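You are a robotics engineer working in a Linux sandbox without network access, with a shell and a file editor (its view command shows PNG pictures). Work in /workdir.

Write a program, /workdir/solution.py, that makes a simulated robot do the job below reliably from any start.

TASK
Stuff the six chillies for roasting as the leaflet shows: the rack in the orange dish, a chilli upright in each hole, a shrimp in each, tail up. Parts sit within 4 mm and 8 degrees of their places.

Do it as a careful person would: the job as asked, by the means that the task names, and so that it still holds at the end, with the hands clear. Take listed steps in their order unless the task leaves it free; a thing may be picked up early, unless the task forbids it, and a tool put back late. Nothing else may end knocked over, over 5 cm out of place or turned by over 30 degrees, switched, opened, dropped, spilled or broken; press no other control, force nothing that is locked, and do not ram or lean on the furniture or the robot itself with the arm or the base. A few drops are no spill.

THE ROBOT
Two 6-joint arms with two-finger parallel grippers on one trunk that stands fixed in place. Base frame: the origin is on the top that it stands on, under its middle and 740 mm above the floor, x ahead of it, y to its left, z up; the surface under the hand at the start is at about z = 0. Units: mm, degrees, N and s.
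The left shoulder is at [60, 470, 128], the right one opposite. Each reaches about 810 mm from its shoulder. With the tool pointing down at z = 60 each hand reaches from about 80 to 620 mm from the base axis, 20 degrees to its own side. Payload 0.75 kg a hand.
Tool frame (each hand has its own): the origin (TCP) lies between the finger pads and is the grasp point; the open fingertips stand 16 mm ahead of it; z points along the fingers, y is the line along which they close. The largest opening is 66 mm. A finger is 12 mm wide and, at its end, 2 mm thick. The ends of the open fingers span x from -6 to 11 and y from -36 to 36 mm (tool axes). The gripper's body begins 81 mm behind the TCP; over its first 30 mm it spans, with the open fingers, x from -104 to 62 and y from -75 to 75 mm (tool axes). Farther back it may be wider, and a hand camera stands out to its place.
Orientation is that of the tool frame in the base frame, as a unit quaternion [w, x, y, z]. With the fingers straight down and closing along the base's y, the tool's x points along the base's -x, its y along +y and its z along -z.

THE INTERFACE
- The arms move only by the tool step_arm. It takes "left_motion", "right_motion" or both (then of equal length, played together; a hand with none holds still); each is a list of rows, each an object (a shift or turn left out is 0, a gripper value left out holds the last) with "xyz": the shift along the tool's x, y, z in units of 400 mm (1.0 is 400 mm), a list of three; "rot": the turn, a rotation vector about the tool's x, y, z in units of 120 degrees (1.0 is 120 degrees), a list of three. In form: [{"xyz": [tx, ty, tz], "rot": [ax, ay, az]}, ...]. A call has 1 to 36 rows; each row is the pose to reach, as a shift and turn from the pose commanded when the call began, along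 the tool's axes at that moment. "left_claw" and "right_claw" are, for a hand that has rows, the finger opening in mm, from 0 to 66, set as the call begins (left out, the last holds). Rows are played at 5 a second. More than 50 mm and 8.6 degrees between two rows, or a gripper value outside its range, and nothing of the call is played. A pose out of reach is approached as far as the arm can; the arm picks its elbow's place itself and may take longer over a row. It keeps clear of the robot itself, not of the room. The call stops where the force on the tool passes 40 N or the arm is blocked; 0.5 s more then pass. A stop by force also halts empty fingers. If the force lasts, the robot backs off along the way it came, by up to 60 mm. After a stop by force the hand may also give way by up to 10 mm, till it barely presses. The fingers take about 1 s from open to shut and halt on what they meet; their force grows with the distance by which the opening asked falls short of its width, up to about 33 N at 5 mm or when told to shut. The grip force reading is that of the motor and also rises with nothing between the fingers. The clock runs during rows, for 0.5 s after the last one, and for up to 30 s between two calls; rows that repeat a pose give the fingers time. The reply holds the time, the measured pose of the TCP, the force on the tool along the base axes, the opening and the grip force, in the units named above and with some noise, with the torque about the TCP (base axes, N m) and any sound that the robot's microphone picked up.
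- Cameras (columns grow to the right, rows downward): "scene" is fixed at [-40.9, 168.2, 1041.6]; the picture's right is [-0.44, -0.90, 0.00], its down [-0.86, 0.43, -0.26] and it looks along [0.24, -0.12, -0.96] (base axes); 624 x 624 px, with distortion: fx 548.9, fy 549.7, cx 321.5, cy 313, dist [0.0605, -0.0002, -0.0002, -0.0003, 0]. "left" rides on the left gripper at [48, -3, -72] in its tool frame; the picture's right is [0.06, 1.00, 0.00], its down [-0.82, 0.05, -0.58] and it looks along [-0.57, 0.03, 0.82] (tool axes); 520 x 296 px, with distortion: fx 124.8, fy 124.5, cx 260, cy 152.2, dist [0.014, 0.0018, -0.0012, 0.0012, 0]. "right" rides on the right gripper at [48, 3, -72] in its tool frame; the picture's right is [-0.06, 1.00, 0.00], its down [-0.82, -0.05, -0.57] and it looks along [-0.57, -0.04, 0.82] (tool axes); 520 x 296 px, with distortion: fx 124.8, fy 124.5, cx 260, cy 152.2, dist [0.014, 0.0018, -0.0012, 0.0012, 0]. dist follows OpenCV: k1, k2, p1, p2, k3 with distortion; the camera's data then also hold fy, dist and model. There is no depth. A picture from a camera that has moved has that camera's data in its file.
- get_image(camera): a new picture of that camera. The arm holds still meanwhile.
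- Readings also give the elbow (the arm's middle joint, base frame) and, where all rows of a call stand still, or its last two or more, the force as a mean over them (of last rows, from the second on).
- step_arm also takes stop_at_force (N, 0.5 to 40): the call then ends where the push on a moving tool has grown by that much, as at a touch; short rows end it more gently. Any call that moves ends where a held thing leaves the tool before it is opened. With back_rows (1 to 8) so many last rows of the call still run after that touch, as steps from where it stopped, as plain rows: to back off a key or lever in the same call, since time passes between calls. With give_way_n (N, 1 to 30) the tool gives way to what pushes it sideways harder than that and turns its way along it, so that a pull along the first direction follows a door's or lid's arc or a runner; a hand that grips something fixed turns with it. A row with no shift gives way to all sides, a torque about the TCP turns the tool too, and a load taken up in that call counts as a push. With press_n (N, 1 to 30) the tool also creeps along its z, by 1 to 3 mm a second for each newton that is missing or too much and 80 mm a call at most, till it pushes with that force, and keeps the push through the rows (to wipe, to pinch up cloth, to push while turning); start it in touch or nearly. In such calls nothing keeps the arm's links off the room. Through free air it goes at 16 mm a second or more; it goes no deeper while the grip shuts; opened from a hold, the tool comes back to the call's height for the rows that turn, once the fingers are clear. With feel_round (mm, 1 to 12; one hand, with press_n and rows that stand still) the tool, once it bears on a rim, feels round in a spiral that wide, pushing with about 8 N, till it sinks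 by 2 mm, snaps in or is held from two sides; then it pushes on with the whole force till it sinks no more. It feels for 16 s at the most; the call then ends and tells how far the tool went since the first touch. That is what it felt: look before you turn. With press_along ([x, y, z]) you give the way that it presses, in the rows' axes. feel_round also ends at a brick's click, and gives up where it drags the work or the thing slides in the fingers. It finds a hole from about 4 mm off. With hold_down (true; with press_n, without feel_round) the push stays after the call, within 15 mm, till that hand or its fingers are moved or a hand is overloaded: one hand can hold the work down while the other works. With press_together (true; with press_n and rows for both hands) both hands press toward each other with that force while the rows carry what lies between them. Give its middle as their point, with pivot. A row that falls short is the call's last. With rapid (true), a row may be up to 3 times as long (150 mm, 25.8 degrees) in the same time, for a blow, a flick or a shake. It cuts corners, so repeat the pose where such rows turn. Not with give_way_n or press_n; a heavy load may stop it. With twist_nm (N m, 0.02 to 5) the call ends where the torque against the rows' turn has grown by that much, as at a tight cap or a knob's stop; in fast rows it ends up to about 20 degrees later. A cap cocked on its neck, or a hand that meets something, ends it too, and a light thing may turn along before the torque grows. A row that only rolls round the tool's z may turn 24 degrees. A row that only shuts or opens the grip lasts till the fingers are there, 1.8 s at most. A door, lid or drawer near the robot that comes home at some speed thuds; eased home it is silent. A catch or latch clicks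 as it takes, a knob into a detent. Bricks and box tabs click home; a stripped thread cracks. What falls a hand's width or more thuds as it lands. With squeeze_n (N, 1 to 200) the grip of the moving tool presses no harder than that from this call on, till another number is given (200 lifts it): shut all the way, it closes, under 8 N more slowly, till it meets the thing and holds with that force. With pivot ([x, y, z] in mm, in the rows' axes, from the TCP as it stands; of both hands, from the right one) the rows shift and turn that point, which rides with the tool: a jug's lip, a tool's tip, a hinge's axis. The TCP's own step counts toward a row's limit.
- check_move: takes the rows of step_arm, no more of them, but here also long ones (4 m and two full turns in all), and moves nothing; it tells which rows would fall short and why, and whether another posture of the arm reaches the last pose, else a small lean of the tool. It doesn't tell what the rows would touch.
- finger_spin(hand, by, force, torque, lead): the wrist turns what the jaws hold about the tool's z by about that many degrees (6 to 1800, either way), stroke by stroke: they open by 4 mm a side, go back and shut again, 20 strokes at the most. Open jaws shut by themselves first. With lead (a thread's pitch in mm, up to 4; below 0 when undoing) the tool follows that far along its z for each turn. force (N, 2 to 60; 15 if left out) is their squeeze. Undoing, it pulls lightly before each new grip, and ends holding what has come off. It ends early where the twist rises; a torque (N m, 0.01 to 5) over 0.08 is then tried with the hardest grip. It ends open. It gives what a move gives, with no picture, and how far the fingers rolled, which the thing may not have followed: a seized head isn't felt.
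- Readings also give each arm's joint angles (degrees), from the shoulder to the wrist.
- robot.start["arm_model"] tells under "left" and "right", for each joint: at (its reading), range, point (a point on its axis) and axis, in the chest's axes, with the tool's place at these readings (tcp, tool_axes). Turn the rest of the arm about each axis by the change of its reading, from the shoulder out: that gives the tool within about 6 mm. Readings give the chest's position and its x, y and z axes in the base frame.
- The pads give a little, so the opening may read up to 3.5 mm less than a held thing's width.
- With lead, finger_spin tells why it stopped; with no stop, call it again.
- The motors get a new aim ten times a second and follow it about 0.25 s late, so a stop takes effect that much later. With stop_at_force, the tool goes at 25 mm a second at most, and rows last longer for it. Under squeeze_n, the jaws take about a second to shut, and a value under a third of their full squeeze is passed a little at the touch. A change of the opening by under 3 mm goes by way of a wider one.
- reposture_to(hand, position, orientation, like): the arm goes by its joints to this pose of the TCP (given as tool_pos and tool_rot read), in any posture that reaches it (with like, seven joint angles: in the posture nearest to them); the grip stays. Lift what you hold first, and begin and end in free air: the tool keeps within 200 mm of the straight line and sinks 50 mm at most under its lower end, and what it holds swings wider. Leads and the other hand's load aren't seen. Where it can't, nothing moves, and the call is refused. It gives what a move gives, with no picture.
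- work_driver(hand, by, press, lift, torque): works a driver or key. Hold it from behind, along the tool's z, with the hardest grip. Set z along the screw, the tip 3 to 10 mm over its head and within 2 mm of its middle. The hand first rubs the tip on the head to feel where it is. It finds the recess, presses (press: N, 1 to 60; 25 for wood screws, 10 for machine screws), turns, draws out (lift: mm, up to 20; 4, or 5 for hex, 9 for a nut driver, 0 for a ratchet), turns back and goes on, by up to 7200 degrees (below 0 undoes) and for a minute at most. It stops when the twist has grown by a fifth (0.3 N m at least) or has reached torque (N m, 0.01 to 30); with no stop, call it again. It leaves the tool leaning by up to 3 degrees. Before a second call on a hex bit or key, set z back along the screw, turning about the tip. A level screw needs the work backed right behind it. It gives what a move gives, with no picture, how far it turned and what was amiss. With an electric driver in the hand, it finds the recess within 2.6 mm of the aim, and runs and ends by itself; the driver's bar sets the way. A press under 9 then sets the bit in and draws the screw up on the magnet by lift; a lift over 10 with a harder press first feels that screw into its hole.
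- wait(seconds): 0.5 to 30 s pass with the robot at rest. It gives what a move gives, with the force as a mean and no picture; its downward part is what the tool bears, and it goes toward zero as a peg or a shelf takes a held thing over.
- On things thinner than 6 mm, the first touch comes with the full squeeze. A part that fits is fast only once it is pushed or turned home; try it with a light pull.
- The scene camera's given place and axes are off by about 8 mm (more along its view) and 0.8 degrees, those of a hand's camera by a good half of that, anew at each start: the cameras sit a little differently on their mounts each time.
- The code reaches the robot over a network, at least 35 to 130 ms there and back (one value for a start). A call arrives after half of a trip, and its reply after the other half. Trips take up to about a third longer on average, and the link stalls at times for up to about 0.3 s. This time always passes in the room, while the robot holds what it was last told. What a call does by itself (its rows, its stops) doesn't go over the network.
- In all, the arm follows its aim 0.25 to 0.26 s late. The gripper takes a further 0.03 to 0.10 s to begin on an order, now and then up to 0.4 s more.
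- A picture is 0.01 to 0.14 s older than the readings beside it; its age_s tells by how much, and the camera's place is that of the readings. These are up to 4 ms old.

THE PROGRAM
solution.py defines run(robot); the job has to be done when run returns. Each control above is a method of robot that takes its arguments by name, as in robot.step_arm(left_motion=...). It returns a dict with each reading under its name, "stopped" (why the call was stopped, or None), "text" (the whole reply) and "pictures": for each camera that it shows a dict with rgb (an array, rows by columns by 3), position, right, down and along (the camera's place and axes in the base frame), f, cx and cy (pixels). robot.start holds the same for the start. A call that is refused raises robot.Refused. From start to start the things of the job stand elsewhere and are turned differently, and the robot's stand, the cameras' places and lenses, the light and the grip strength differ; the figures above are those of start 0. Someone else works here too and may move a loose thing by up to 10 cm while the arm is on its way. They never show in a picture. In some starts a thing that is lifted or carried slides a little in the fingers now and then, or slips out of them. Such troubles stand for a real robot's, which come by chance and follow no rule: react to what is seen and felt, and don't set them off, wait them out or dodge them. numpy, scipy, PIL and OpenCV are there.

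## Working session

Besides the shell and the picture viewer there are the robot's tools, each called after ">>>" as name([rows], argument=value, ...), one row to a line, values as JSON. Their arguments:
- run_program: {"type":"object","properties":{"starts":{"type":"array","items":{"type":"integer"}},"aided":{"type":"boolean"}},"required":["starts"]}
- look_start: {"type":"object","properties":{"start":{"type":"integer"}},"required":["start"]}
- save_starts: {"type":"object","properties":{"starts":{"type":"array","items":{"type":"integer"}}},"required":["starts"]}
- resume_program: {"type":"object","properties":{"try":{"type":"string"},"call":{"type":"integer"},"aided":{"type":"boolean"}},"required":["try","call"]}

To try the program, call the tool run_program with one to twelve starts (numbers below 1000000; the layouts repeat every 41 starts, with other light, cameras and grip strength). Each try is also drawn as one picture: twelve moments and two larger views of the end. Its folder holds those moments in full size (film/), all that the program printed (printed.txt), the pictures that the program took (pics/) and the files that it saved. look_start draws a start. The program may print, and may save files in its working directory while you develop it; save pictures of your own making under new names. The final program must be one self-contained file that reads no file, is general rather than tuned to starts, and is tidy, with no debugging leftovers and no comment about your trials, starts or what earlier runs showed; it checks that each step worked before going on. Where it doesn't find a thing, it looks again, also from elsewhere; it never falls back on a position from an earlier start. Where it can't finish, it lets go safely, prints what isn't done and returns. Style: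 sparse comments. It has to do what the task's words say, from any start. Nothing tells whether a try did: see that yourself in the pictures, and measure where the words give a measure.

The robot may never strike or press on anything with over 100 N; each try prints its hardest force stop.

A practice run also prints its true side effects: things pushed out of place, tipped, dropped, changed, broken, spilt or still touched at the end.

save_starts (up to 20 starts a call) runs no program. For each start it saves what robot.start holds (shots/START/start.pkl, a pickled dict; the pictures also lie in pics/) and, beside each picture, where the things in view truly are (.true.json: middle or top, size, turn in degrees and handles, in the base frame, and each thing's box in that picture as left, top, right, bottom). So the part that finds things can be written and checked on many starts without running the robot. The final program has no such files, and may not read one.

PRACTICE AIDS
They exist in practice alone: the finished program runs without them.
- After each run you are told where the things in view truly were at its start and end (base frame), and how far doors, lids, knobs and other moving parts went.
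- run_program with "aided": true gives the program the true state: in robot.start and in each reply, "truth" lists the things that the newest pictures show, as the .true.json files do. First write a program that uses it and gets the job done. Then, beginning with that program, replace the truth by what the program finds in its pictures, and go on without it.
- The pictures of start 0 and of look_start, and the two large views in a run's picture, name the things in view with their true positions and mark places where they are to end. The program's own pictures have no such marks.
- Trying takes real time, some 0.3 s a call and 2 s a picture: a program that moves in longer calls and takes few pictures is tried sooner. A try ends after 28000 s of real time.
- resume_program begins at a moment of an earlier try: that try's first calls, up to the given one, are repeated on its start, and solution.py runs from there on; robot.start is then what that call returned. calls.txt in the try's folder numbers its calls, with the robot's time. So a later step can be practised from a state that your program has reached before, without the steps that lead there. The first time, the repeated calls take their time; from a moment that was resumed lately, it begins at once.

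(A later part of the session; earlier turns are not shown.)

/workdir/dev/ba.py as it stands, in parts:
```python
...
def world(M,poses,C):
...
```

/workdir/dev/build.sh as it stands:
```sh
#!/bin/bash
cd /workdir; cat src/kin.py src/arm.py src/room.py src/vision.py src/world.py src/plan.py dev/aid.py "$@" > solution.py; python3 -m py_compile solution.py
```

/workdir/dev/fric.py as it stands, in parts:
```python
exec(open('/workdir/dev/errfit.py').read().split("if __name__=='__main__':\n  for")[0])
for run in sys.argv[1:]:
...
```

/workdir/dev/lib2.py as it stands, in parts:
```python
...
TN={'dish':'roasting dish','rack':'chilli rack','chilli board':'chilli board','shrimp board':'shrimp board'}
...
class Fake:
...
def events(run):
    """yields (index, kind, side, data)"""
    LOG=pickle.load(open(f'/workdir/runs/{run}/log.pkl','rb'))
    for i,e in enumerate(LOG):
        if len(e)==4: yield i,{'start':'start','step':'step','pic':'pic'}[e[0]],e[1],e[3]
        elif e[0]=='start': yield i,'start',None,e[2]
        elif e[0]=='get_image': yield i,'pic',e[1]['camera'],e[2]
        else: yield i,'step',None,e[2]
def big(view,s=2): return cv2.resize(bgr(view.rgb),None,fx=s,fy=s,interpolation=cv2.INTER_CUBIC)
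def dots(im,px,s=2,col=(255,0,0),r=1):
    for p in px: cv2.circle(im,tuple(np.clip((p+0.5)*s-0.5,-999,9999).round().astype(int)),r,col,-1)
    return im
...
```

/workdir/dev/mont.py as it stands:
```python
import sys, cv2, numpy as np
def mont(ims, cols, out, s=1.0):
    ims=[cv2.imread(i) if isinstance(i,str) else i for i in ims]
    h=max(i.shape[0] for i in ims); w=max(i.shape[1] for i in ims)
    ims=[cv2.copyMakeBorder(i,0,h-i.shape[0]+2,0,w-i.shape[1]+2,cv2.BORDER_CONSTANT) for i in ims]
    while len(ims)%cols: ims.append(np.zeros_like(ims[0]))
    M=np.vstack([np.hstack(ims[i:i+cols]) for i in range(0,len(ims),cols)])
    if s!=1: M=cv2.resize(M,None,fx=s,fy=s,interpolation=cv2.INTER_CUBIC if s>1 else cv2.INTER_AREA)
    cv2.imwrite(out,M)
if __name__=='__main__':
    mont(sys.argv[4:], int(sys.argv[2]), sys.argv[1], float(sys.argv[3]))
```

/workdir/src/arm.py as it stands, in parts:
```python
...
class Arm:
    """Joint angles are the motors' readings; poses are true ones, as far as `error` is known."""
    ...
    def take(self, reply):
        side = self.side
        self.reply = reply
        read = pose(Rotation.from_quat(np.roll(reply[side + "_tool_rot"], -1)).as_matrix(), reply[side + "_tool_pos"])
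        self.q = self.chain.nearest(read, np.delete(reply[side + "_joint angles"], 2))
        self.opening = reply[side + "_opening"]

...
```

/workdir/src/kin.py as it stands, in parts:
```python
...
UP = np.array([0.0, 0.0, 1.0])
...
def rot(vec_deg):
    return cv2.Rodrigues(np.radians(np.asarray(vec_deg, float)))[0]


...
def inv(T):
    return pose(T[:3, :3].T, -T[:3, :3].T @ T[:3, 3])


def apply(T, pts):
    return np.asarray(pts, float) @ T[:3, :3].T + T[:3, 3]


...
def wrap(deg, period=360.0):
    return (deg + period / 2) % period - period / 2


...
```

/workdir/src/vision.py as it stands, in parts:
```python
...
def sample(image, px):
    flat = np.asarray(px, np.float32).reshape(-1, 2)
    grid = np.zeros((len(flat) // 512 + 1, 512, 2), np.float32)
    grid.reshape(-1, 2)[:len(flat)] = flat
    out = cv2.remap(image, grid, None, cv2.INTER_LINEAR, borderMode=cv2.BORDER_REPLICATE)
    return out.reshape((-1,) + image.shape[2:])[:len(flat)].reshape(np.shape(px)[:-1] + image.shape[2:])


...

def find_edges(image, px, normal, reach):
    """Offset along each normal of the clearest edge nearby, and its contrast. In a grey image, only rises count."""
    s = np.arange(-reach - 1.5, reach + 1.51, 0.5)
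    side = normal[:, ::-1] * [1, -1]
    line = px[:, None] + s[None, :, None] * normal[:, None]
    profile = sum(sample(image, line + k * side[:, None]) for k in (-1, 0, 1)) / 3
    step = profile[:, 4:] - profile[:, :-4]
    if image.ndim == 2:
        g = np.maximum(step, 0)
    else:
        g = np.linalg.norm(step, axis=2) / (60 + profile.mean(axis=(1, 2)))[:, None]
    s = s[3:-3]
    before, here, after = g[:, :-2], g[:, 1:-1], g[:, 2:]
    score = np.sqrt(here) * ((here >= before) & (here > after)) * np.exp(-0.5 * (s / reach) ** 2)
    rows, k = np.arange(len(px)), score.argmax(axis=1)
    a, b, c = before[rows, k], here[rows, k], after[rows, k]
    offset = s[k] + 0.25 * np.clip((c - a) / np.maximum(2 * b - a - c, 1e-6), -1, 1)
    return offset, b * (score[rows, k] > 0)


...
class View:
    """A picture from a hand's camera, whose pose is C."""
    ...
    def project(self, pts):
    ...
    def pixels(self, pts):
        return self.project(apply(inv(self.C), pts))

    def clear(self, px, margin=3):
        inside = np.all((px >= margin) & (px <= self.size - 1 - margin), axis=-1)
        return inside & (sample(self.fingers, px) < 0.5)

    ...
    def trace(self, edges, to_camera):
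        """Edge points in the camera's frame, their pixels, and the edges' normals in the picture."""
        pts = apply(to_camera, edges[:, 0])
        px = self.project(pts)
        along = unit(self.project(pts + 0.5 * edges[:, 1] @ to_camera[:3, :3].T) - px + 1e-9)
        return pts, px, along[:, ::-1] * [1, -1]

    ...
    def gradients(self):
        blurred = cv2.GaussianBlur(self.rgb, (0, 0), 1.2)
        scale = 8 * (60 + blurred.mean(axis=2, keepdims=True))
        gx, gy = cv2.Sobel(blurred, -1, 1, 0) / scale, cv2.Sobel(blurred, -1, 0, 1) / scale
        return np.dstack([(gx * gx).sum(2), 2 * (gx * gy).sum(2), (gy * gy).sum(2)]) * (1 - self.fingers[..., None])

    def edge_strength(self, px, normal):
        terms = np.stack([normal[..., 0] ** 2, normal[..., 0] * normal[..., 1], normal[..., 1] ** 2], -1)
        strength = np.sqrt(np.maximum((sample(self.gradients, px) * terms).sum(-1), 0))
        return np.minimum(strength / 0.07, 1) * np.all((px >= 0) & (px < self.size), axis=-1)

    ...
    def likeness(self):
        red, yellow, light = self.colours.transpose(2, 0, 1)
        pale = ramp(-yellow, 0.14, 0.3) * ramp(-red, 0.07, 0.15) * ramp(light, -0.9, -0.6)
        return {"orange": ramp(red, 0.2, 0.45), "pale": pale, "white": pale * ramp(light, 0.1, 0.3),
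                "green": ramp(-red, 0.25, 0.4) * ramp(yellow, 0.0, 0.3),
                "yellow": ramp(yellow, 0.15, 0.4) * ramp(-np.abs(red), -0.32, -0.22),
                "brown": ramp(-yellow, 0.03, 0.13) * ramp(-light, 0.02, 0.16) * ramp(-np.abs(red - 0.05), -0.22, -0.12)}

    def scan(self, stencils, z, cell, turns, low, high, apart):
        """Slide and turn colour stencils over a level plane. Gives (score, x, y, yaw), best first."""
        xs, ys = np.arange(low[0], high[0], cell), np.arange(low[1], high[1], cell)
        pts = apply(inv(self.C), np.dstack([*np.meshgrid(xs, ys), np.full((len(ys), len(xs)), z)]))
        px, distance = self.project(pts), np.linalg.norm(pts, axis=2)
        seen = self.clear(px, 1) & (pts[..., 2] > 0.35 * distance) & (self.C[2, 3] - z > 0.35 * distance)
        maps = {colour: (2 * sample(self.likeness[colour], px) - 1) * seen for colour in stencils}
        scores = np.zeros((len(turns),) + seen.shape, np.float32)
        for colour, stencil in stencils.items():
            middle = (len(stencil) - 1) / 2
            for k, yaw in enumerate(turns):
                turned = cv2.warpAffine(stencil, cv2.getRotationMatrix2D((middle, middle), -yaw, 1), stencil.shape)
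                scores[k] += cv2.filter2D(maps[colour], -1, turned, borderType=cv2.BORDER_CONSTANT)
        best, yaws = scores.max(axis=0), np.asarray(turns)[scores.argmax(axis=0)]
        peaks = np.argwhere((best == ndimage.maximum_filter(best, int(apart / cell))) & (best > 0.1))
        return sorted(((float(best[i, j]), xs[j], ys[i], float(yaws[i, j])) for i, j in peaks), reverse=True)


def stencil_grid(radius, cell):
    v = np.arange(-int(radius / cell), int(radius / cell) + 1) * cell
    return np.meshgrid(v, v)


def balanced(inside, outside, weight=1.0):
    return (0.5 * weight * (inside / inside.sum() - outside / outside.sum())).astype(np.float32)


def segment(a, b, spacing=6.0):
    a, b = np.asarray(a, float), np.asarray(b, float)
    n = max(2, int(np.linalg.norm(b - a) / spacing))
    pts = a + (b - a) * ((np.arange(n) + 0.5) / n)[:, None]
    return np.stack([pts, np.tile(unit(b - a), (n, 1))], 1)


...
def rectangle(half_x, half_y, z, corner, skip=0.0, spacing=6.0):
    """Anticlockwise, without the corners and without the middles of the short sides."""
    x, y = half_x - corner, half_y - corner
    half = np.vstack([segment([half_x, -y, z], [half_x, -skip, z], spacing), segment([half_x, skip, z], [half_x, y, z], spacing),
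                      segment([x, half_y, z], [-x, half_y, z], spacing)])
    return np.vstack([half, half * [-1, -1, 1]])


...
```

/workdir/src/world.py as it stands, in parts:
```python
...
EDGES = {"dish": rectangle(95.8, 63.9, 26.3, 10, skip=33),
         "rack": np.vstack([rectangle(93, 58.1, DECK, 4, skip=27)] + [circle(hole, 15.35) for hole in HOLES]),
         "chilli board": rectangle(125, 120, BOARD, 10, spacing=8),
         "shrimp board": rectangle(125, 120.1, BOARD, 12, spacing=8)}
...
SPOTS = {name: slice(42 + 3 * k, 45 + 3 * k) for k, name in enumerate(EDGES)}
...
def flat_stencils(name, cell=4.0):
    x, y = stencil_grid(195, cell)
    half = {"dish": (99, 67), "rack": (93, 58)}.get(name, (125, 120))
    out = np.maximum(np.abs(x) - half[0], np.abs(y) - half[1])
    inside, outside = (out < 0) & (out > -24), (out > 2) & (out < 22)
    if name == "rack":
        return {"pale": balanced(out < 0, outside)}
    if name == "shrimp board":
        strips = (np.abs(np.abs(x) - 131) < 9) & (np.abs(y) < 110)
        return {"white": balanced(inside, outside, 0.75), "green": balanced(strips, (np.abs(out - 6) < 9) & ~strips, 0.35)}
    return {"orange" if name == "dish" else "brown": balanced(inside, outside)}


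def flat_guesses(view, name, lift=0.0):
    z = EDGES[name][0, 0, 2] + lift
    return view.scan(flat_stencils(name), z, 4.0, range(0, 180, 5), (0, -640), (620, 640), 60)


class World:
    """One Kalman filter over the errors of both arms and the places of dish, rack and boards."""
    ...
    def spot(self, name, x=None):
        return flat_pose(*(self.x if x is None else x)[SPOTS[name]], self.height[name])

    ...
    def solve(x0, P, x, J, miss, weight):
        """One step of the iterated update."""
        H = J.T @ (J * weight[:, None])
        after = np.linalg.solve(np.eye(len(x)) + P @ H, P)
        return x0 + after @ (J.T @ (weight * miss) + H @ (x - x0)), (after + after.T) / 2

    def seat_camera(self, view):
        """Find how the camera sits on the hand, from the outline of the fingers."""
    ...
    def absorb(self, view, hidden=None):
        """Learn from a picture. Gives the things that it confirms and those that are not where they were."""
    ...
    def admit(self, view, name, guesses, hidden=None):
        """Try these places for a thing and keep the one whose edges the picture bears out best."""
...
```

```bash
cd /workdir; python3 - <<'E'
s=open('src/vision.py').read()
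a=s.index("    def scan(self"); b=s.index("def stencil_grid")
s=s[:a]+'''    def scan(self, stencils, edges, z, cell, turns, low, high, apart):
        """Slide and turn colour stencils and an outline over a level plane. Gives (score, x, y, yaw), best first."""
        xs, ys = np.arange(low[0], high[0], cell), np.arange(low[1], high[1], cell)
        pts = apply(inv(self.C), np.dstack([*np.meshgrid(xs, ys), np.full((len(ys), len(xs)), z)]))
        px, distance = self.project(pts), np.linalg.norm(pts, axis=2)
        seen = self.clear(px, 1) & (pts[..., 2] > 0.35 * distance) & (self.C[2, 3] - z > 0.45 * distance)
        if seen.sum() < 50:
            return []
        rows, columns = ndimage.find_objects(seen.astype(int))[0]
        xs, ys, px, seen = xs[columns], ys[rows], px[rows, columns], seen[rows, columns]
        xx, xy, yy = structure(sample(self.soft, px)).transpose(2, 0, 1)
        size = np.hypot(xx - yy, xy) + 1e-9
        weight = np.minimum(np.sqrt(size) / 0.06, 1) / size * seen
        lines = [cv2.GaussianBlur(part * weight, (0, 0), 0.8) for part in (xx - yy, xy)]
        colours = [(2 * sample(self.likeness[colour], px) - 1) * seen for colour in stencils]
        n = len(next(iter(stencils.values())))
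        scores = []
        for yaw in turns:
            turn = cv2.getRotationMatrix2D((n // 2, n // 2), -yaw, 1)
            kernels = [cv2.warpAffine(stencil, turn, (n, n)) for stencil in stencils.values()] + [*np.zeros((2, n, n), np.float32)]
            turned = edges @ rot([0, 0, yaw]).T
            j, i = (np.round(turned[:, 0, :2] / cell).astype(int) + n // 2).T
            c, s = turned[:, 1, :2].T
            np.add.at(kernels[-2], (i, j), (s * s - c * c) / len(edges))
            np.add.at(kernels[-1], (i, j), -2 * s * c / len(edges))
            scores.append(sum(cv2.filter2D(m, -1, k, borderType=cv2.BORDER_CONSTANT) for m, k in zip(colours + lines, kernels)))
        best, yaws = np.max(scores, axis=0), np.asarray(turns)[np.argmax(scores, axis=0)]
        peaks = np.argwhere((best == ndimage.maximum_filter(best, int(apart / cell))) & (best > 0.1))
        return sorted(((float(best[i, j]), xs[j], ys[i], float(yaws[i, j])) for i, j in peaks), reverse=True)


'''+s[b:]
a=s.index("        blurred = cv2.GaussianBlur(self.rgb, (0, 0), 1.2)"); b=s.index("    def edge_strength")
s=s[:a]+"        return structure(cv2.GaussianBlur(self.rgb, (0, 0), 1.2)) * (1 - self.fingers[..., None])\n\n"+s[b:]
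s=s.replace('''def find_edges(''','''def structure(image):
    scale = 8 * (60 + image.mean(axis=2, keepdims=True))
    gx, gy = cv2.Sobel(image, -1, 1, 0) / scale, cv2.Sobel(image, -1, 0, 1) / scale
    return np.dstack([(gx * gx).sum(2), 2 * (gx * gy).sum(2), (gy * gy).sum(2)])


def find_edges(''')
open('src/vision.py','w').write(s)
s=open('src/world.py').read()
s=s.replace("view.scan(flat_stencils(name), z, 4.0, range(0, 180, 5), (0, -640), (620, 640), 60)","view.scan(flat_stencils(name), EDGES[name], z, 4.0, range(0, 180, 5), (0, -640), (620, 640), 60)")
s=s.replace('{"pale": balanced(out < 0, outside)}','{"pale": balanced(out < 0, outside, 0.5)}').replace("stencil_grid(195, cell)","stencil_grid(195 if 'board' in name else 140, cell)".replace("'",'"'))
open('src/world.py','w').write(s)
E
cat > dev/t1.py <<'E'
exec(open('/workdir/dev/lib2.py').read())
cv2.setNumThreads(1)
runs=sorted(os.path.basename(r) for r in glob.glob('/workdir/runs/014_*'))[int(sys.argv[1])::2]
def alltruth(run):
    tr={}
    for i,k,s,d in events(run):
        for t in d.get('truth',[]): tr.setdefault(t['name'],t)
    return tr
for run in runs:
    tr=alltruth(run); log=[]; n=0
    for i,k,s,d in events(run):
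        if k=='start': arms={s:Arm(Fake(d),s) for s in('left','right')}; W=World(arms.values())
        elif k=='step':
            for a in arms.values(): a.take(d)
        else:
            v=View(arms[s],d['pictures'][s]); W.seat_camera(v); ok,miss=W.absorb(v); n+=1; o=f'{n}:'+''.join(x[0] for x in ok)+''.join('!'+x[0] for x in miss)
            if n==9 and not ok: continue
            for name in ['shrimp board','dish','rack','chilli board']:
                if name in W.known or (not W.known and name!='shrimp board'): continue
                g=flat_guesses(v,name); t=tr[TN[name]]
                if not g: continue
                right=np.hypot(g[0][1]-t['centre'][0],g[0][2]-t['centre'][1])<60 and abs(wrap(g[0][3]-t['yaw'],180))<20
                got=g[0][0]>0.4 and W.admit(v,name,[x[1:] for x in g[:3] if x[0]>0.4])
                if g[0][0]>0.3 or right: o+=f' {name[0]}{g[0][0]:.2f}{"*" if right else ""}{"+" if got else ""}'
            log.append(o)
    print(run[4:],'|'.join(log))
    print('    ',{n[0]:np.r_[W.x[SPOTS[n]][:2]-tr[TN[n]]['centre'][:2],wrap(W.x[SPOTS[n]][2]-tr[TN[n]]['yaw'],180)].round(1).tolist() for n in sorted(W.known)})
E
export OMP_NUM_THREADS=1 OPENBLAS_NUM_THREADS=1; time (python3 dev/t1.py 0 > /tmp/a & python3 dev/t1.py 1 > /tmp/b; wait); cat /tmp/a /tmp/b
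```

```text
start1 1: s1.15*+ d0.91*+ r1.03*+ c0.63+|2:cdrs|3:cdrs|4:cs|5:crs|6:crs!d|7:cs|8:crs|9:crs|10:crs|11:cdrs|12:dr|13:crs|14:crs!d|15:dr|16:r!d
     {'c': [-60.2, -637.3, 22.1], 'd': [194.4, 20.5, 22.9], 'r': [3.5, -0.1, -0.4], 's': [2.7, -0.3, 0.1]}
start15 1: s1.07*+ d0.84*+ r0.99*+ c0.56+|2:crs|3:cdrs|4:cs|5:cdrs|6:cdrs|7:cs|8:crs|9:cdrs|10:crs|11:r!d|12:dr|13:cdr!s|14:rs!d|15:!r!d|16:r!d
     {'c': [-71.4, -622.7, -3.0], 'd': [235.5, 53.3, 19.0], 'r': [0.9, 5.1, 1.0], 's': [5.6, 2.3, 1.0]}
start22 1: s1.19*+ d1.03*+ r0.77*+ c0.59+|2:crs|3:cdrs|4:crs|5:crs|6:r|7:crs|8:cdrs|9:crs|10:crs|11:cdrs|12:|13:cdrs|14:crs|15:r|16:r
     {'c': [89.2, -604.5, -4.6], 'd': [287.2, -273.5, -78.8], 'r': [4.0, 2.3, 1.1], 's': [8.2, -0.3, 0.4]}
start30 1: s1.71*+ d0.94*+ r0.95*+ c0.90+|2:crs|3:cdrs|4:cs|5:crs!d|6:cdrs|7:crs|8:cdrs|9:cdrs|10:cdrs|11:cdrs|12:dr|13:cdrs|14:cdrs|15:r|16:dr
     {'c': [43.3, -607.4, 19.2], 'd': [256.3, 193.0, 50.3], 'r': [6.5, -0.9, -0.1], 's': [5.4, -1.3, 0.2]}
start5 1: s1.08*+ d0.88+ r1.08*+ c0.60+|2:crs|3:cdrs|4:cs|5:crs|6:crs!d|7:cs|8:crs!d|9:crs|10:crs!d|11:cdrs|12:r|13:crs|14:crs!d|15:r!d|16:rs
     {'c': [-83.8, -587.0, -15.2], 'd': [217.4, -10.5, 9.4], 'r': [2.7, 4.2, 0.3], 's': [5.2, 2.0, 0.8]}
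start14 1: s1.30*+ d1.71*+ r0.49+ c0.63+|2:cdrs|3:cdrs|4:cs|5:crs!d|6:drs|7:crs|8:cdrs|9:cdrs|10:cdrs|11:cdrs|12:dr|13:crs|14:cdrs|15:r|16:dr
     {'c': [-48.2, -605.0, -13.5], 'd': [1.7, -4.6, -0.9], 'r': [2.1, -6.3, -0.7], 's': [-1.2, -4.0, -0.6]}
start18 1: s1.63*+ d1.76*+ r0.62*+ c0.86+|2:cdrs|3:cdrs|4:cs|5:cdrs|6:cdrs|7:crs|8:cdrs|9:cdrs|10:cdrs|11:crs|12:|13:cdrs|14:cdrs|15:r|16:dr
     {'c': [57.3, -582.9, -3.3], 'd': [-5.4, 2.3, 0.1], 'r': [-5.5, 2.6, 0.3], 's': [-4.6, 2.1, -0.3]}
start29 1: s1.05*+ d0.71+ r1.10*+ c0.53+|2:crs|3:cdrs|4:cs|5:cdrs|6:crs!d|7:cs|8:crs!d|9:crs|10:crs|11:cdrs|12:r|13:crs|14:crs!d|15:r|16:rs
     {'c': [-123.9, -607.7, -27.3], 'd': [258.6, -23.2, -27.0], 'r': [7.7, 1.8, 0.1], 's': [8.1, 1.3, -0.3]}
start31 1: s1.25*+ d0.68+ r0.97*+ c0.60+|2:crs|3:crs|4:cdrs|5:crs|6:r|7:crs!d|8:crs|9:crs|10:cdrs|11:crs|12:|13:crs|14:crs|15:|16:r
     {'c': [118.6, -553.2, -9.0], 'd': [160.5, -492.0, -81.0], 'r': [1.4, 3.5, 1.0], 's': [3.6, 1.8, 1.0]}
start7 1: s1.68*+ d1.80*+ r0.62*+ c0.89+|2:drs|3:cdrs|4:cdrs|5:crs!d|6:drs|7:crs|8:cdrs|9:cdrs|10:cdrs|11:cdrs|12:|13:crs!d|14:cdrs|15:r|16:dr
     {'c': [-6.6, -625.8, -17.1], 'd': [1.6, 2.7, 0.9], 'r': [2.4, 5.4, 0.8], 's': [6.5, 3.3, 0.9]}
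real	0m16.100s
user	0m29.102s
sys	0m0.582s
```

```bash
cd /workdir; python3 - <<'E'
s=open('src/vision.py').read()
s=s.replace("colours = [(2 * sample(self.likeness[colour], px) - 1) * seen for colour in stencils]","colours = [sample(self.likeness[colour], px) * seen for colour in stencils]")
s=s.replace("""            scores.append(sum(cv2.filter2D(m, -1, k, borderType=cv2.BORDER_CONSTANT) for m, k in zip(colours + lines, kernels)))
""","""            parts = [cv2.filter2D(m, -1, k, borderType=cv2.BORDER_CONSTANT) for m, k in zip(colours + lines, kernels)]
            scores.append(np.sqrt(np.maximum(sum(parts[:-2]), 0) * np.maximum(sum(parts[-2:]), 0)))
""")
s=s.replace("return (0.5 * weight * (inside","return (weight * (inside")
open('src/vision.py','w').write(s)
s=open('src/world.py').read()
s=s.replace('balanced(out < 0, outside, 0.5)','balanced(out < 0, outside)')
open('src/world.py','w').write(s)
E
sed -i 's/got=g\[0\]\[0\]>0.4/got=right and g[0][0]>0.4/; s/if g\[0\]\[0\]>0.3 or right/if g[0][0]>0.25 or right/' dev/t1.py
export OMP_NUM_THREADS=1 OPENBLAS_NUM_THREADS=1; time (python3 dev/t1.py 0 > /tmp/a & python3 dev/t1.py 1 > /tmp/b; wait); cat /tmp/a /tmp/b
```

```text
start1 1: s0.62*+ d0.47* r0.63*+|2:rs d0.63*|3:rs|4:s|5:rs d0.85*+|6:drs|7:s|8:drs|9:drs c0.51*+|10:drs|11:crs|12:cdr|13:cdrs|14:drs|15:cr|16:cdr
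     {'c': [3.1, 0.0, -0.1], 'd': [3.3, 0.3, -0.2], 'r': [3.1, 0.3, -0.4], 's': [2.9, 0.2, 0.1]}
start15 1: s0.56*+ d0.42* r0.62*+|2:rs d0.66* c0.23*|3:rs|4:s c0.27|5:rs d0.84*+|6:drs|7:s|8:rs|9:drs c0.53*+|10:crs!d|11:cr|12:cr!d|13:cdrs|14:drs|15:c!r|16:cdr
     {'c': [-0.4, 1.7, 0.2], 'd': [-6.5, -22.3, 0.2], 'r': [2.3, 6.4, 0.9], 's': [6.0, 4.7, 0.7]}
start22 1: s0.65*+ d0.52* r0.56*+|2:rs d0.50*+|3:rs|4:rs|5:drs|6:dr c0.24*|7:rs|8:drs|9:drs c0.42*+|10:cdrs|11:crs|12:c|13:cdrs|14:cdrs|15:cr|16:cr
     {'c': [1.4, 0.5, 1.1], 'd': [4.0, 1.1, 0.8], 'r': [4.0, 3.4, 1.1], 's': [8.4, 0.8, 0.5]}
start30 1: s0.88*+ d0.48* r0.68*+|2:rs d0.58* c0.28*|3:rs|4:s|5:rs d0.85*+|6:drs|7:rs|8:drs|9:drs c0.51*+|10:drs|11:crs|12:cr|13:cdrs|14:drs|15:cr|16:cdr
     {'c': [8.5, -0.7, -0.1], 'd': [6.0, 0.3, -0.7], 'r': [6.0, -0.3, 0.0], 's': [5.3, -0.7, 0.2]}
start5 1: s0.56*+ d0.41* r0.71*+|2:rs d0.63* c0.22*|3:rs|4:s c0.31|5:rs d0.83*+|6:drs|7:s|8:rs|9:drs c0.55*+|10:cdrs|11:crs|12:cdr|13:cdrs|14:drs|15:cr|16:cdrs
     {'c': [0.5, 1.7, -0.1], 'd': [-9.0, -25.3, 0.4], 'r': [2.7, 3.9, 0.2], 's': [5.0, 2.1, 0.7]}
start14 1: s0.71*+ d0.85*+ r0.35|2:ds r0.55*+ c0.24*|3:drs|4:s|5:drs|6:drs|7:rs|8:drs|9:drs c0.53*+|10:cdrs|11:cdrs|12:cdr|13:cdrs|14:drs|15:cr|16:cr!d
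     {'c': [3.1, -2.6, -0.3], 'd': [2.3, -2.1, -0.4], 'r': [-0.1, -2.2, -0.2], 's': [-1.2, -1.6, -0.1]}
start18 1: s0.81*+ d0.88*+ r0.43*+|2:drs c0.24*|3:drs|4:s|5:drs|6:drs|7:rs|8:drs|9:drs c0.45*+|10:cdrs|11:crs|12:c|13:cdrs|14:drs|15:cr|16:cdr
     {'c': [-6.5, 2.8, 0.2], 'd': [-6.0, 2.8, 0.2], 'r': [-6.2, 3.3, 0.3], 's': [-4.9, 2.7, -0.3]}
start29 1: s0.54*+ d0.19* r0.75*+|2:rs d0.44* c0.18*|3:rs|4:s c0.26|5:rs d0.83*+|6:drs|7:s|8:rs|9:rs c0.52*+|10:rs|11:crs|12:cdr|13:cdrs|14:rs|15:cr|16:cdrs
     {'c': [6.2, 1.3, 0.1], 'd': [7.0, -32.0, 0.6], 'r': [7.6, 2.1, 0.1], 's': [8.2, 1.6, -0.3]}
start31 1: s0.70*+ d0.33* r0.69*+|2:rs d0.32*|3:rs|4:rs d0.45*|5:rs d0.60*+|6:dr|7:rs|8:drs|9:rs c0.23*|10:drs c0.25*|11:rs|12: c0.47*+|13:cdrs|14:drs|15:c|16:r
     {'c': [0.6, 0.9, 0.3], 'd': [2.0, 1.6, 0.2], 'r': [1.4, 3.4, 1.0], 's': [3.6, 1.8, 1.0]}
start7 1: s0.86*+ d0.90*+ r0.43*+|2:drs c0.26*|3:drs|4:drs|5:rs!d|6:drs|7:rs|8:drs|9:drs c0.49*+|10:cdrs|11:cdrs|12:c|13:crs!d|14:cdrs|15:cr|16:cdr
     {'c': [-4.2, 3.8, 0.5], 'd': [1.4, 2.8, 0.9], 'r': [2.1, 5.7, 0.9], 's': [6.4, 3.6, 0.9]}
real	0m31.365s
user	0m58.508s
sys	0m0.631s
```

```bash
cd /workdir; cat > dev/t2.py <<'E'
exec(open('/workdir/dev/lib2.py').read())
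def replay(run,upto=99):
    tr={}
    for i,k,s,d in events(run):
        for t in d.get('truth',[]): tr.setdefault(t['name'],t)
    n=0
    for i,k,s,d in events(run):
        if k=='start':
            arms={s:Arm(Fake(d),s) for s in('left','right')}; W=World(arms.values())
            for nm in EDGES: W.x[SPOTS[nm]]=tr[TN[nm]]['centre'][:2]+[tr[TN[nm]]['yaw']]; W.P[SPOTS[nm],SPOTS[nm]]=np.eye(3)*0.16
            W.known=set(EDGES)-{'dish'}
        elif k=='step':
            for a in arms.values(): a.take(d)
        else:
            v=View(arms[s],d['pictures'][s]); W.seat_camera(v); W.absorb(v); n+=1
            yield n,v,W,d
if __name__=='__main__':
  ims=[]
  for run,ns in(('014_start14',(5,16)),('014_start7',(5,13)),('014_start15',(10,12)),('014_start22',(8,))):
    for n,v,W,d in replay(run):
        if n in ns:
            px=v.pixels(apply(W.spot('dish'),EDGES['dish'][:,0])); c=np.clip(px.mean(0),[100,62],[420,200]).astype(int)
            im=dots(big(v,4),px,4,(255,255,0),1); ims.append(im[4*(c[1]-62):4*(c[1]+62),4*(c[0]-100):4*(c[0]+100)])
  cv2.imwrite('v/a.png',np.vstack([np.hstack(ims[i:i+2]) for i in(0,2,4)]))
E
python3 dev/t2.py
```

```text
(no output)
```

View /workdir/v/a.png

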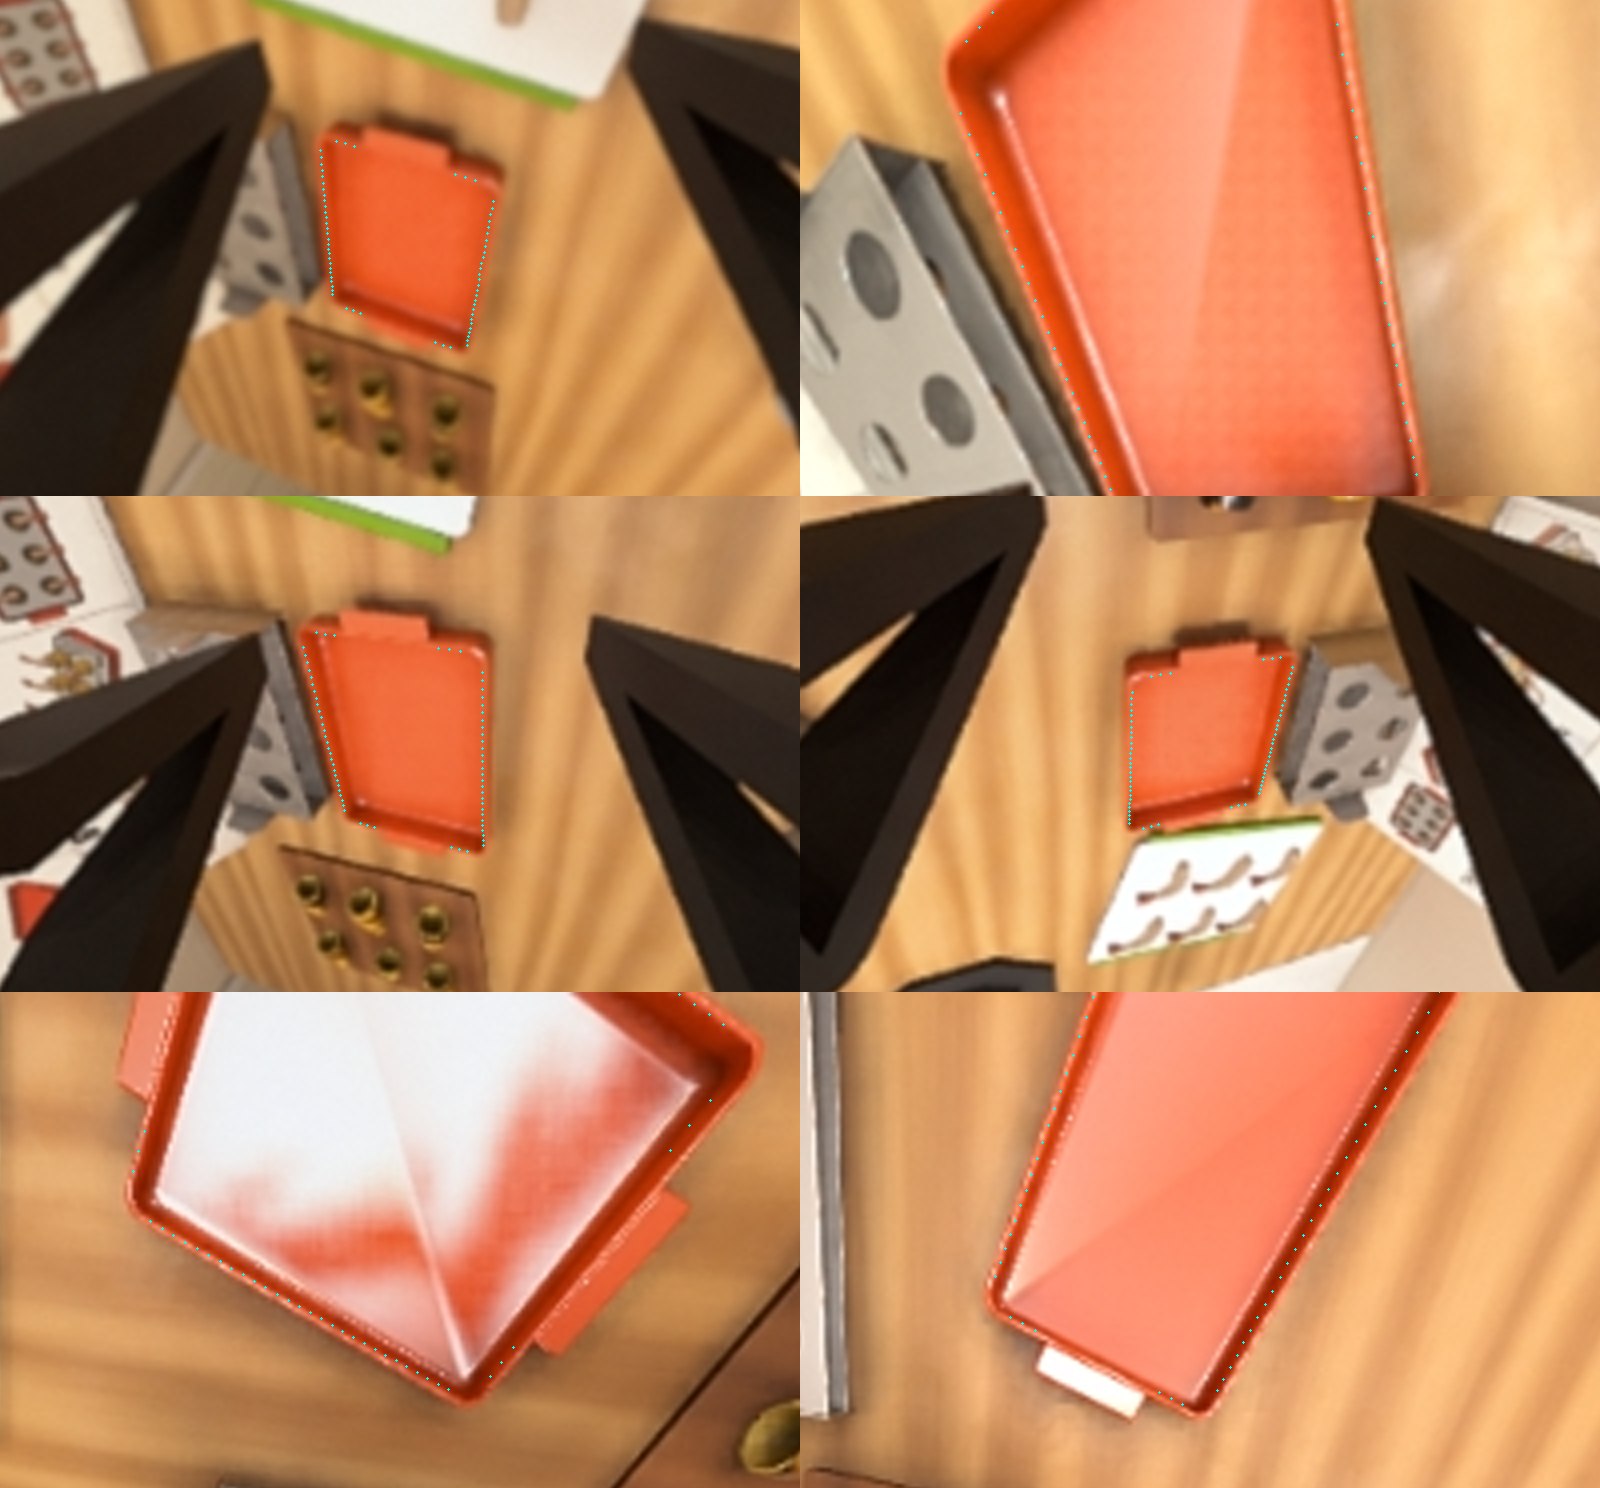

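```bash
cd /workdir; cat > dev/t3.py <<'E'
__name__='x'; exec(open('/workdir/dev/t2.py').read())
runs=sorted(os.path.basename(r) for r in glob.glob('/workdir/runs/014_*'))
data=[]
for run in runs:
    for n,v,W,d in replay(run):
        if n in(1,9): continue
        c=v.colours; img=0.5*np.hypot(c[...,0],c[...,1])
        data.append((v,W.spot('dish'),img.astype(np.float32),run))
def hand(x,y,z): 
    h=np.vstack([segment([102,-y,z],[x,-y,z],4),segment([x,-y+2,z],[x,y-2,z]),segment([x,y,z],[102,y,z],4)]); return np.vstack([h,h*[-1,-1,1]])
def fit(make,p0,which):
    p=np.array(p0,float)
    for reach in(3,3,2,2):
        rows=[];miss=[];tot=0
        for v,T,img,run in data:
            E=make(*p); eye=apply(inv(T),v.C[:3,3]); side=((eye-E[:,0])*np.cross(E[:,1],UP)).sum(1)
            pts,px,nm=v.trace(E,inv(v.C)@T); dist=np.linalg.norm(pts,axis=1)
            ok=v.clear(px,4)&(pts[:,2]>.4*dist)&(eye[2]>.5*dist)&{'far':side<0,'near':side>25,'all':side<1e9}[which]
            if not ok.any(): continue
            off,con=find_edges(img,px[ok],nm[ok],reach); g=con>0.07; tot+=ok.sum()
            J=np.stack([((v.pixels(apply(T,make(*(p+0.01*e))[ok,0]))-px[ok])*nm[ok]).sum(1)/0.01 for e in np.eye(len(p))],1)
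            rows.append(J[g]); miss.append(off[g])
        J=np.vstack(rows); m=np.concatenate(miss); w=1/(1+(m/0.7)**2)
        p=p+np.linalg.solve(J.T@(J*w[:,None]),J.T@(w*m))
    print(which,p,'n',tot,len(m),'inl',(abs(m)<.8).sum()/tot,'mad',np.median(abs(m)))
R=lambda a,b,z: rectangle(99,67,0,10,skip=33)*[[a/99,b/67,0],[1,1,1]]+[[0,0,z],[0,0,0]]
fit(R,[99,67,26],'far'); fit(R,[99,67,1],'near')
H0=hand(114,28,0)
fit(lambda x,y,z: H0*[[1,y/28,0],[1,1,1]]+np.stack([np.c_[np.sign(H0[:,0,0])*(x-114),0*H0[:,0,0],0*H0[:,0,0]+z],0*H0[:,1]],1),[114,28,24],'far')
E
python3 dev/t3.py
```

```text
far [96.41 64.26 23.56] n 3286 3265 inl 0.8362751065124772 mad 0.36384567618370056
near [97.49 65.5   4.1 ] n 1044 970 inl 0.7998084291187739 mad 0.36717498302459717
far [113.98  29.6   25.21] n 989 772 inl 0.6845298281092013 mad 0.30665038526058197
```

```bash
cd /workdir; cat >> dev/t3.py <<'E'
base=data
for nm,f in (('red',lambda c:c[...,0]*.5),('satred',lambda c:.3*np.tanh(c[...,0]/.4)),('satdist',lambda c:.3*np.tanh(np.hypot(c[...,0],c[...,1])/.4)),('satdist.25',lambda c:.3*np.tanh(np.hypot(c[...,0],c[...,1])/.25)),('r-b',lambda c:.3*np.tanh((c[...,0]-.8*c[...,1])/.4))):
    data=[(v,T,f(v.colours).astype(np.float32),r) for v,T,_,r in base]; print(nm)
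    fit(R,[98,66,25],'far'); fit(R,[98,66,2],'near')
    fit(lambda x,y,z: H0*[[1,y/28,0],[1,1,1]]+np.stack([np.c_[np.sign(H0[:,0,0])*(x-114),0*H0[:,0,0],0*H0[:,0,0]+z],0*H0[:,1]],1),[114,29,25],'far')
E
python3 dev/t3.py
```

```text
far [96.41 64.26 23.56] n 3286 3265 inl 0.8362751065124772 mad 0.36384567618370056
near [97.49 65.5   4.1 ] n 1044 970 inl 0.7998084291187739 mad 0.36717498302459717
far [113.98  29.6   25.21] n 989 772 inl 0.6845298281092013 mad 0.30665038526058197
red
far [96.5  64.46 25.11] n 3248 3193 inl 0.8891625615763546 mad 0.28572940826416016
near [98.15 65.87  4.53] n 1044 1007 inl 0.8400383141762452 mad 0.3546326011419296
far [114.4   30.07  24.93] n 990 816 inl 0.7141414141414142 mad 0.32941149175167084
satred
far [98.85 66.68 25.64] n 3307 3171 inl 0.6129422437254309 mad 0.5726129487156868
near [98.88 66.75  3.98] n 1010 979 inl 0.8900990099009901 mad 0.28375858068466187
far [114.56  30.35  26.19] n 995 878 inl 0.7316582914572864 mad 0.3804049640893936
satdist
far [98.05 66.03 26.45] n 3302 3098 inl 0.6168988491823137 mad 0.5656073912978172
near [98.06 66.29  3.33] n 1046 980 inl 0.8078393881453155 mad 0.3273884877562523
far [114.12  29.92  26.25] n 988 831 inl 0.6902834008097166 mad 0.3760810047388077
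satdist.25
far [99.17 67.24 27.12] n 3301 2972 inl 0.7064525901242048 mad 0.4362562410533428
near [98.27 66.62  2.56] n 1017 954 inl 0.7620452310717798 mad 0.39576341584324837
far [114.26  30.06  27.03] n 988 837 inl 0.6376518218623481 mad 0.4447536841034889
r-b
far [99.43 67.52 27.1 ] n 3304 3251 inl 0.8662227602905569 mad 0.3502649664878845
near [99.13 66.72  9.71] n 1005 733 inl 0.5144278606965174 mad 0.4940753346309066
far [114.45  30.31  26.06] n 994 884 inl 0.8008048289738431 mad 0.3061882257461548
```

```bash
cd /workdir; python3 - <<'E'
s=open('dev/t3.py').read()
s=s[:s.index("fit(R,[99,67,26],'far')")]+'''
base=data
for k,w in((.5,.4),(.8,.4),(.8,.8),(1.2,.6)):
    data=[(v,T,(.3*np.tanh((v.colours[...,0]-k*v.colours[...,1])/w)*w/.4).astype(np.float32),r) for v,T,_,r in base]; print(k,w)
    fit(R,[99,67,26],'far'); fit(R,[99,67,26],'near'); fit(R,[99,67,3],'near')
'''
open('dev/t3.py','w').write(s)
E
python3 dev/t3.py
```

```text
0.5 0.4
far [99.47 67.64 26.25] n 3305 3267 inl 0.8199697428139183 mad 0.3713540732860565
near [98.89 66.48  5.48] n 1005 927 inl 0.7253731343283583 mad 0.37891095131635666
near [98.58 66.26  3.63] n 1040 968 inl 0.8605769230769231 mad 0.3080318942666054
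0.8 0.4
far [99.45 67.52 27.09] n 3304 3249 inl 0.8683414043583535 mad 0.35031066834926605
near [100.95  68.93  24.31] n 1000 731 inl 0.574 mad 0.3537404537200928
near [99.03 66.61  8.9 ] n 1004 719 inl 0.50199203187251 mad 0.49703038204461336
0.8 0.8
far [99.09 67.2  26.82] n 3304 3283 inl 0.8529055690072639 mad 0.3750916048884392
near [100.18  68.25  24.26] n 999 894 inl 0.6896896896896897 mad 0.39579102396965027
near [98.18 65.75  7.29] n 1042 841 inl 0.5143953934740882 mad 0.5734307169914246
1.2 0.6
far [99.22 67.19 27.73] n 3300 3142 inl 0.826060606060606 mad 0.3566489517688751
near [99.55 67.56 23.95] n 998 970 inl 0.7725450901803608 mad 0.46792768500745296
near [97.64 66.26 14.87] n 1041 893 inl 0.5292987512007685 mad 0.6294502913951874
```

View /workdir/v/a.png

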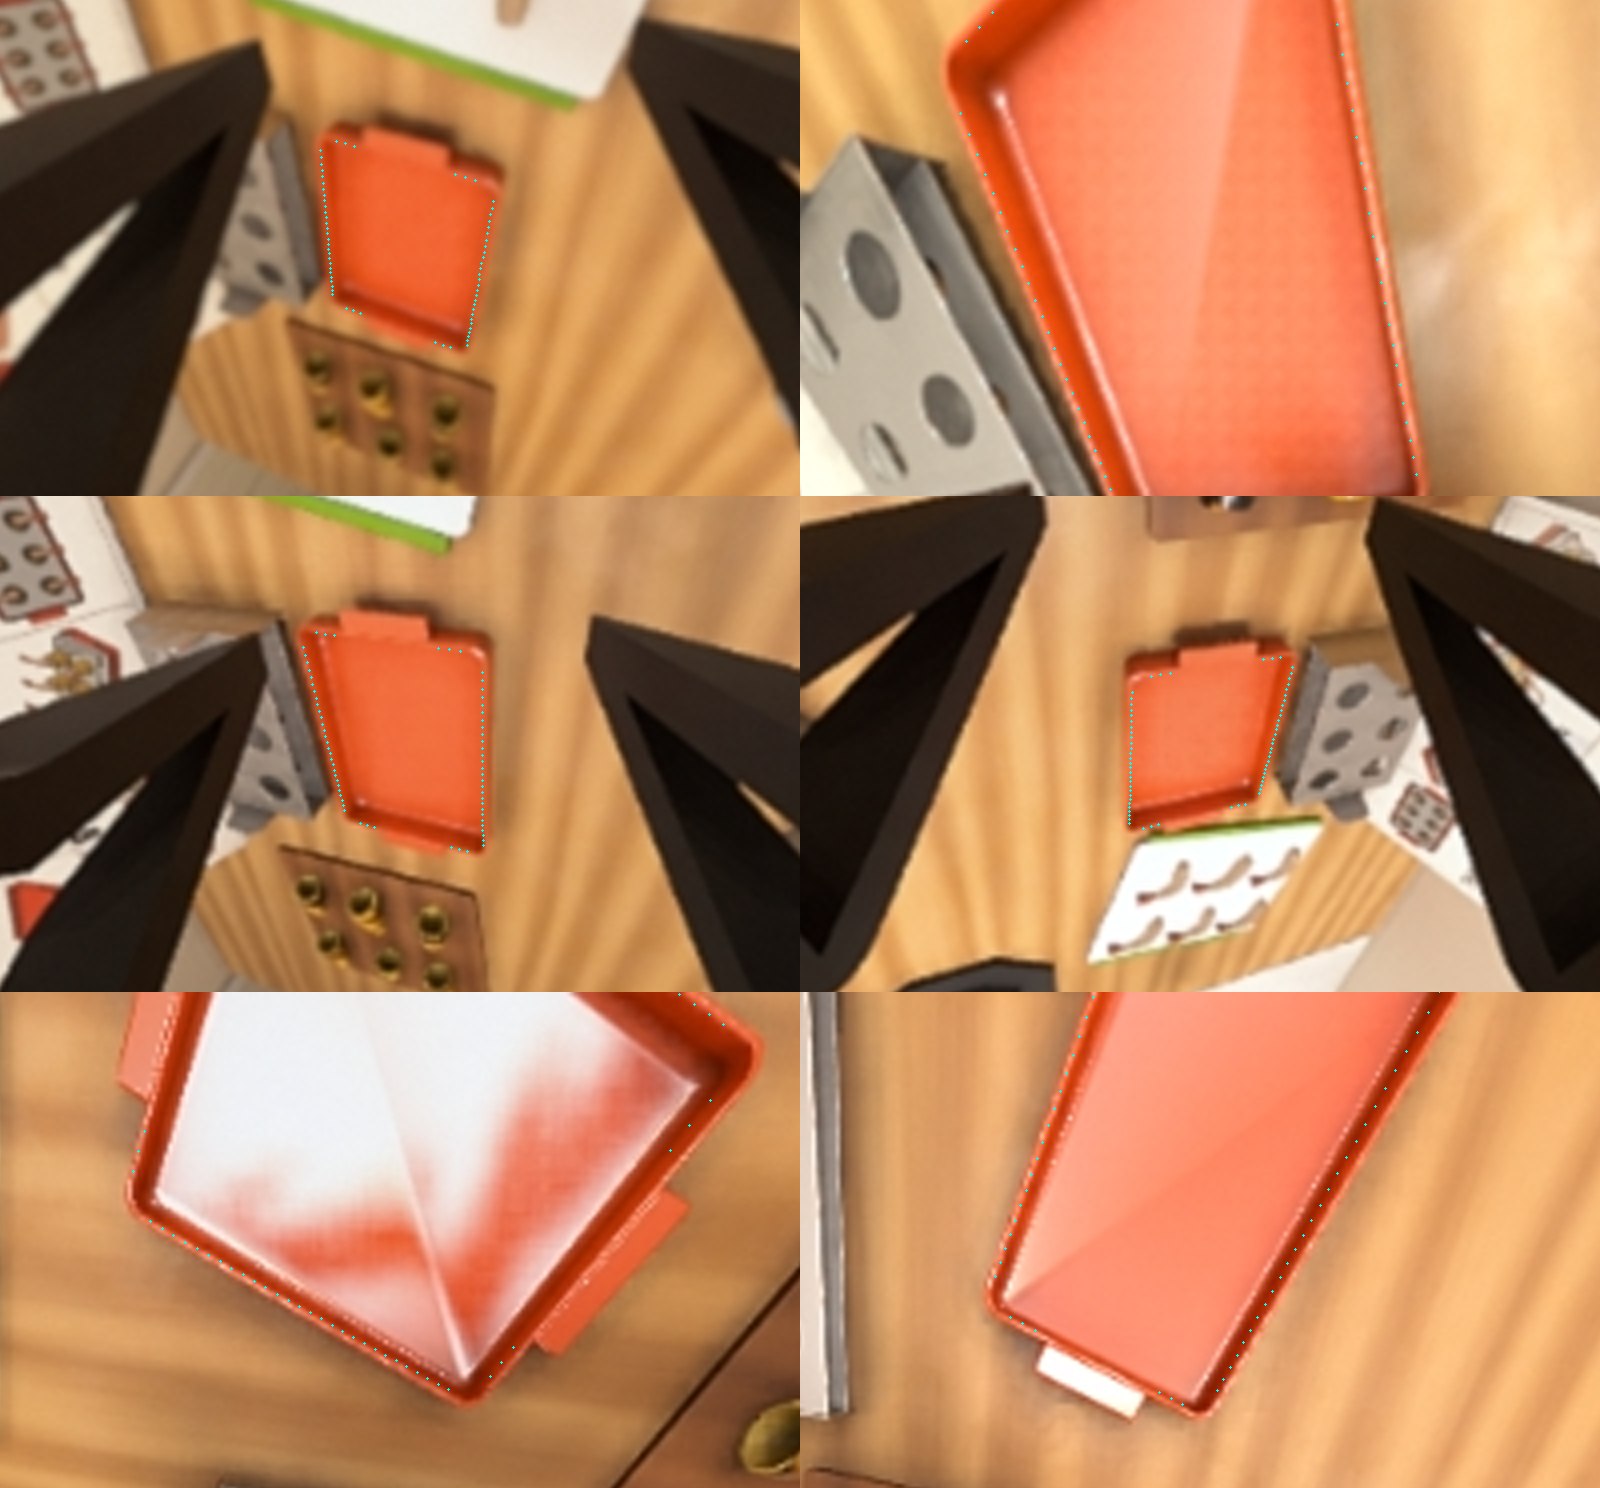

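```bash
cd /workdir; sed -i 's/\[:40:4\]/[:20:2]/' dev/t4.py; python3 dev/t4.py
```

```text
{'c': 41, 's': 29}
```

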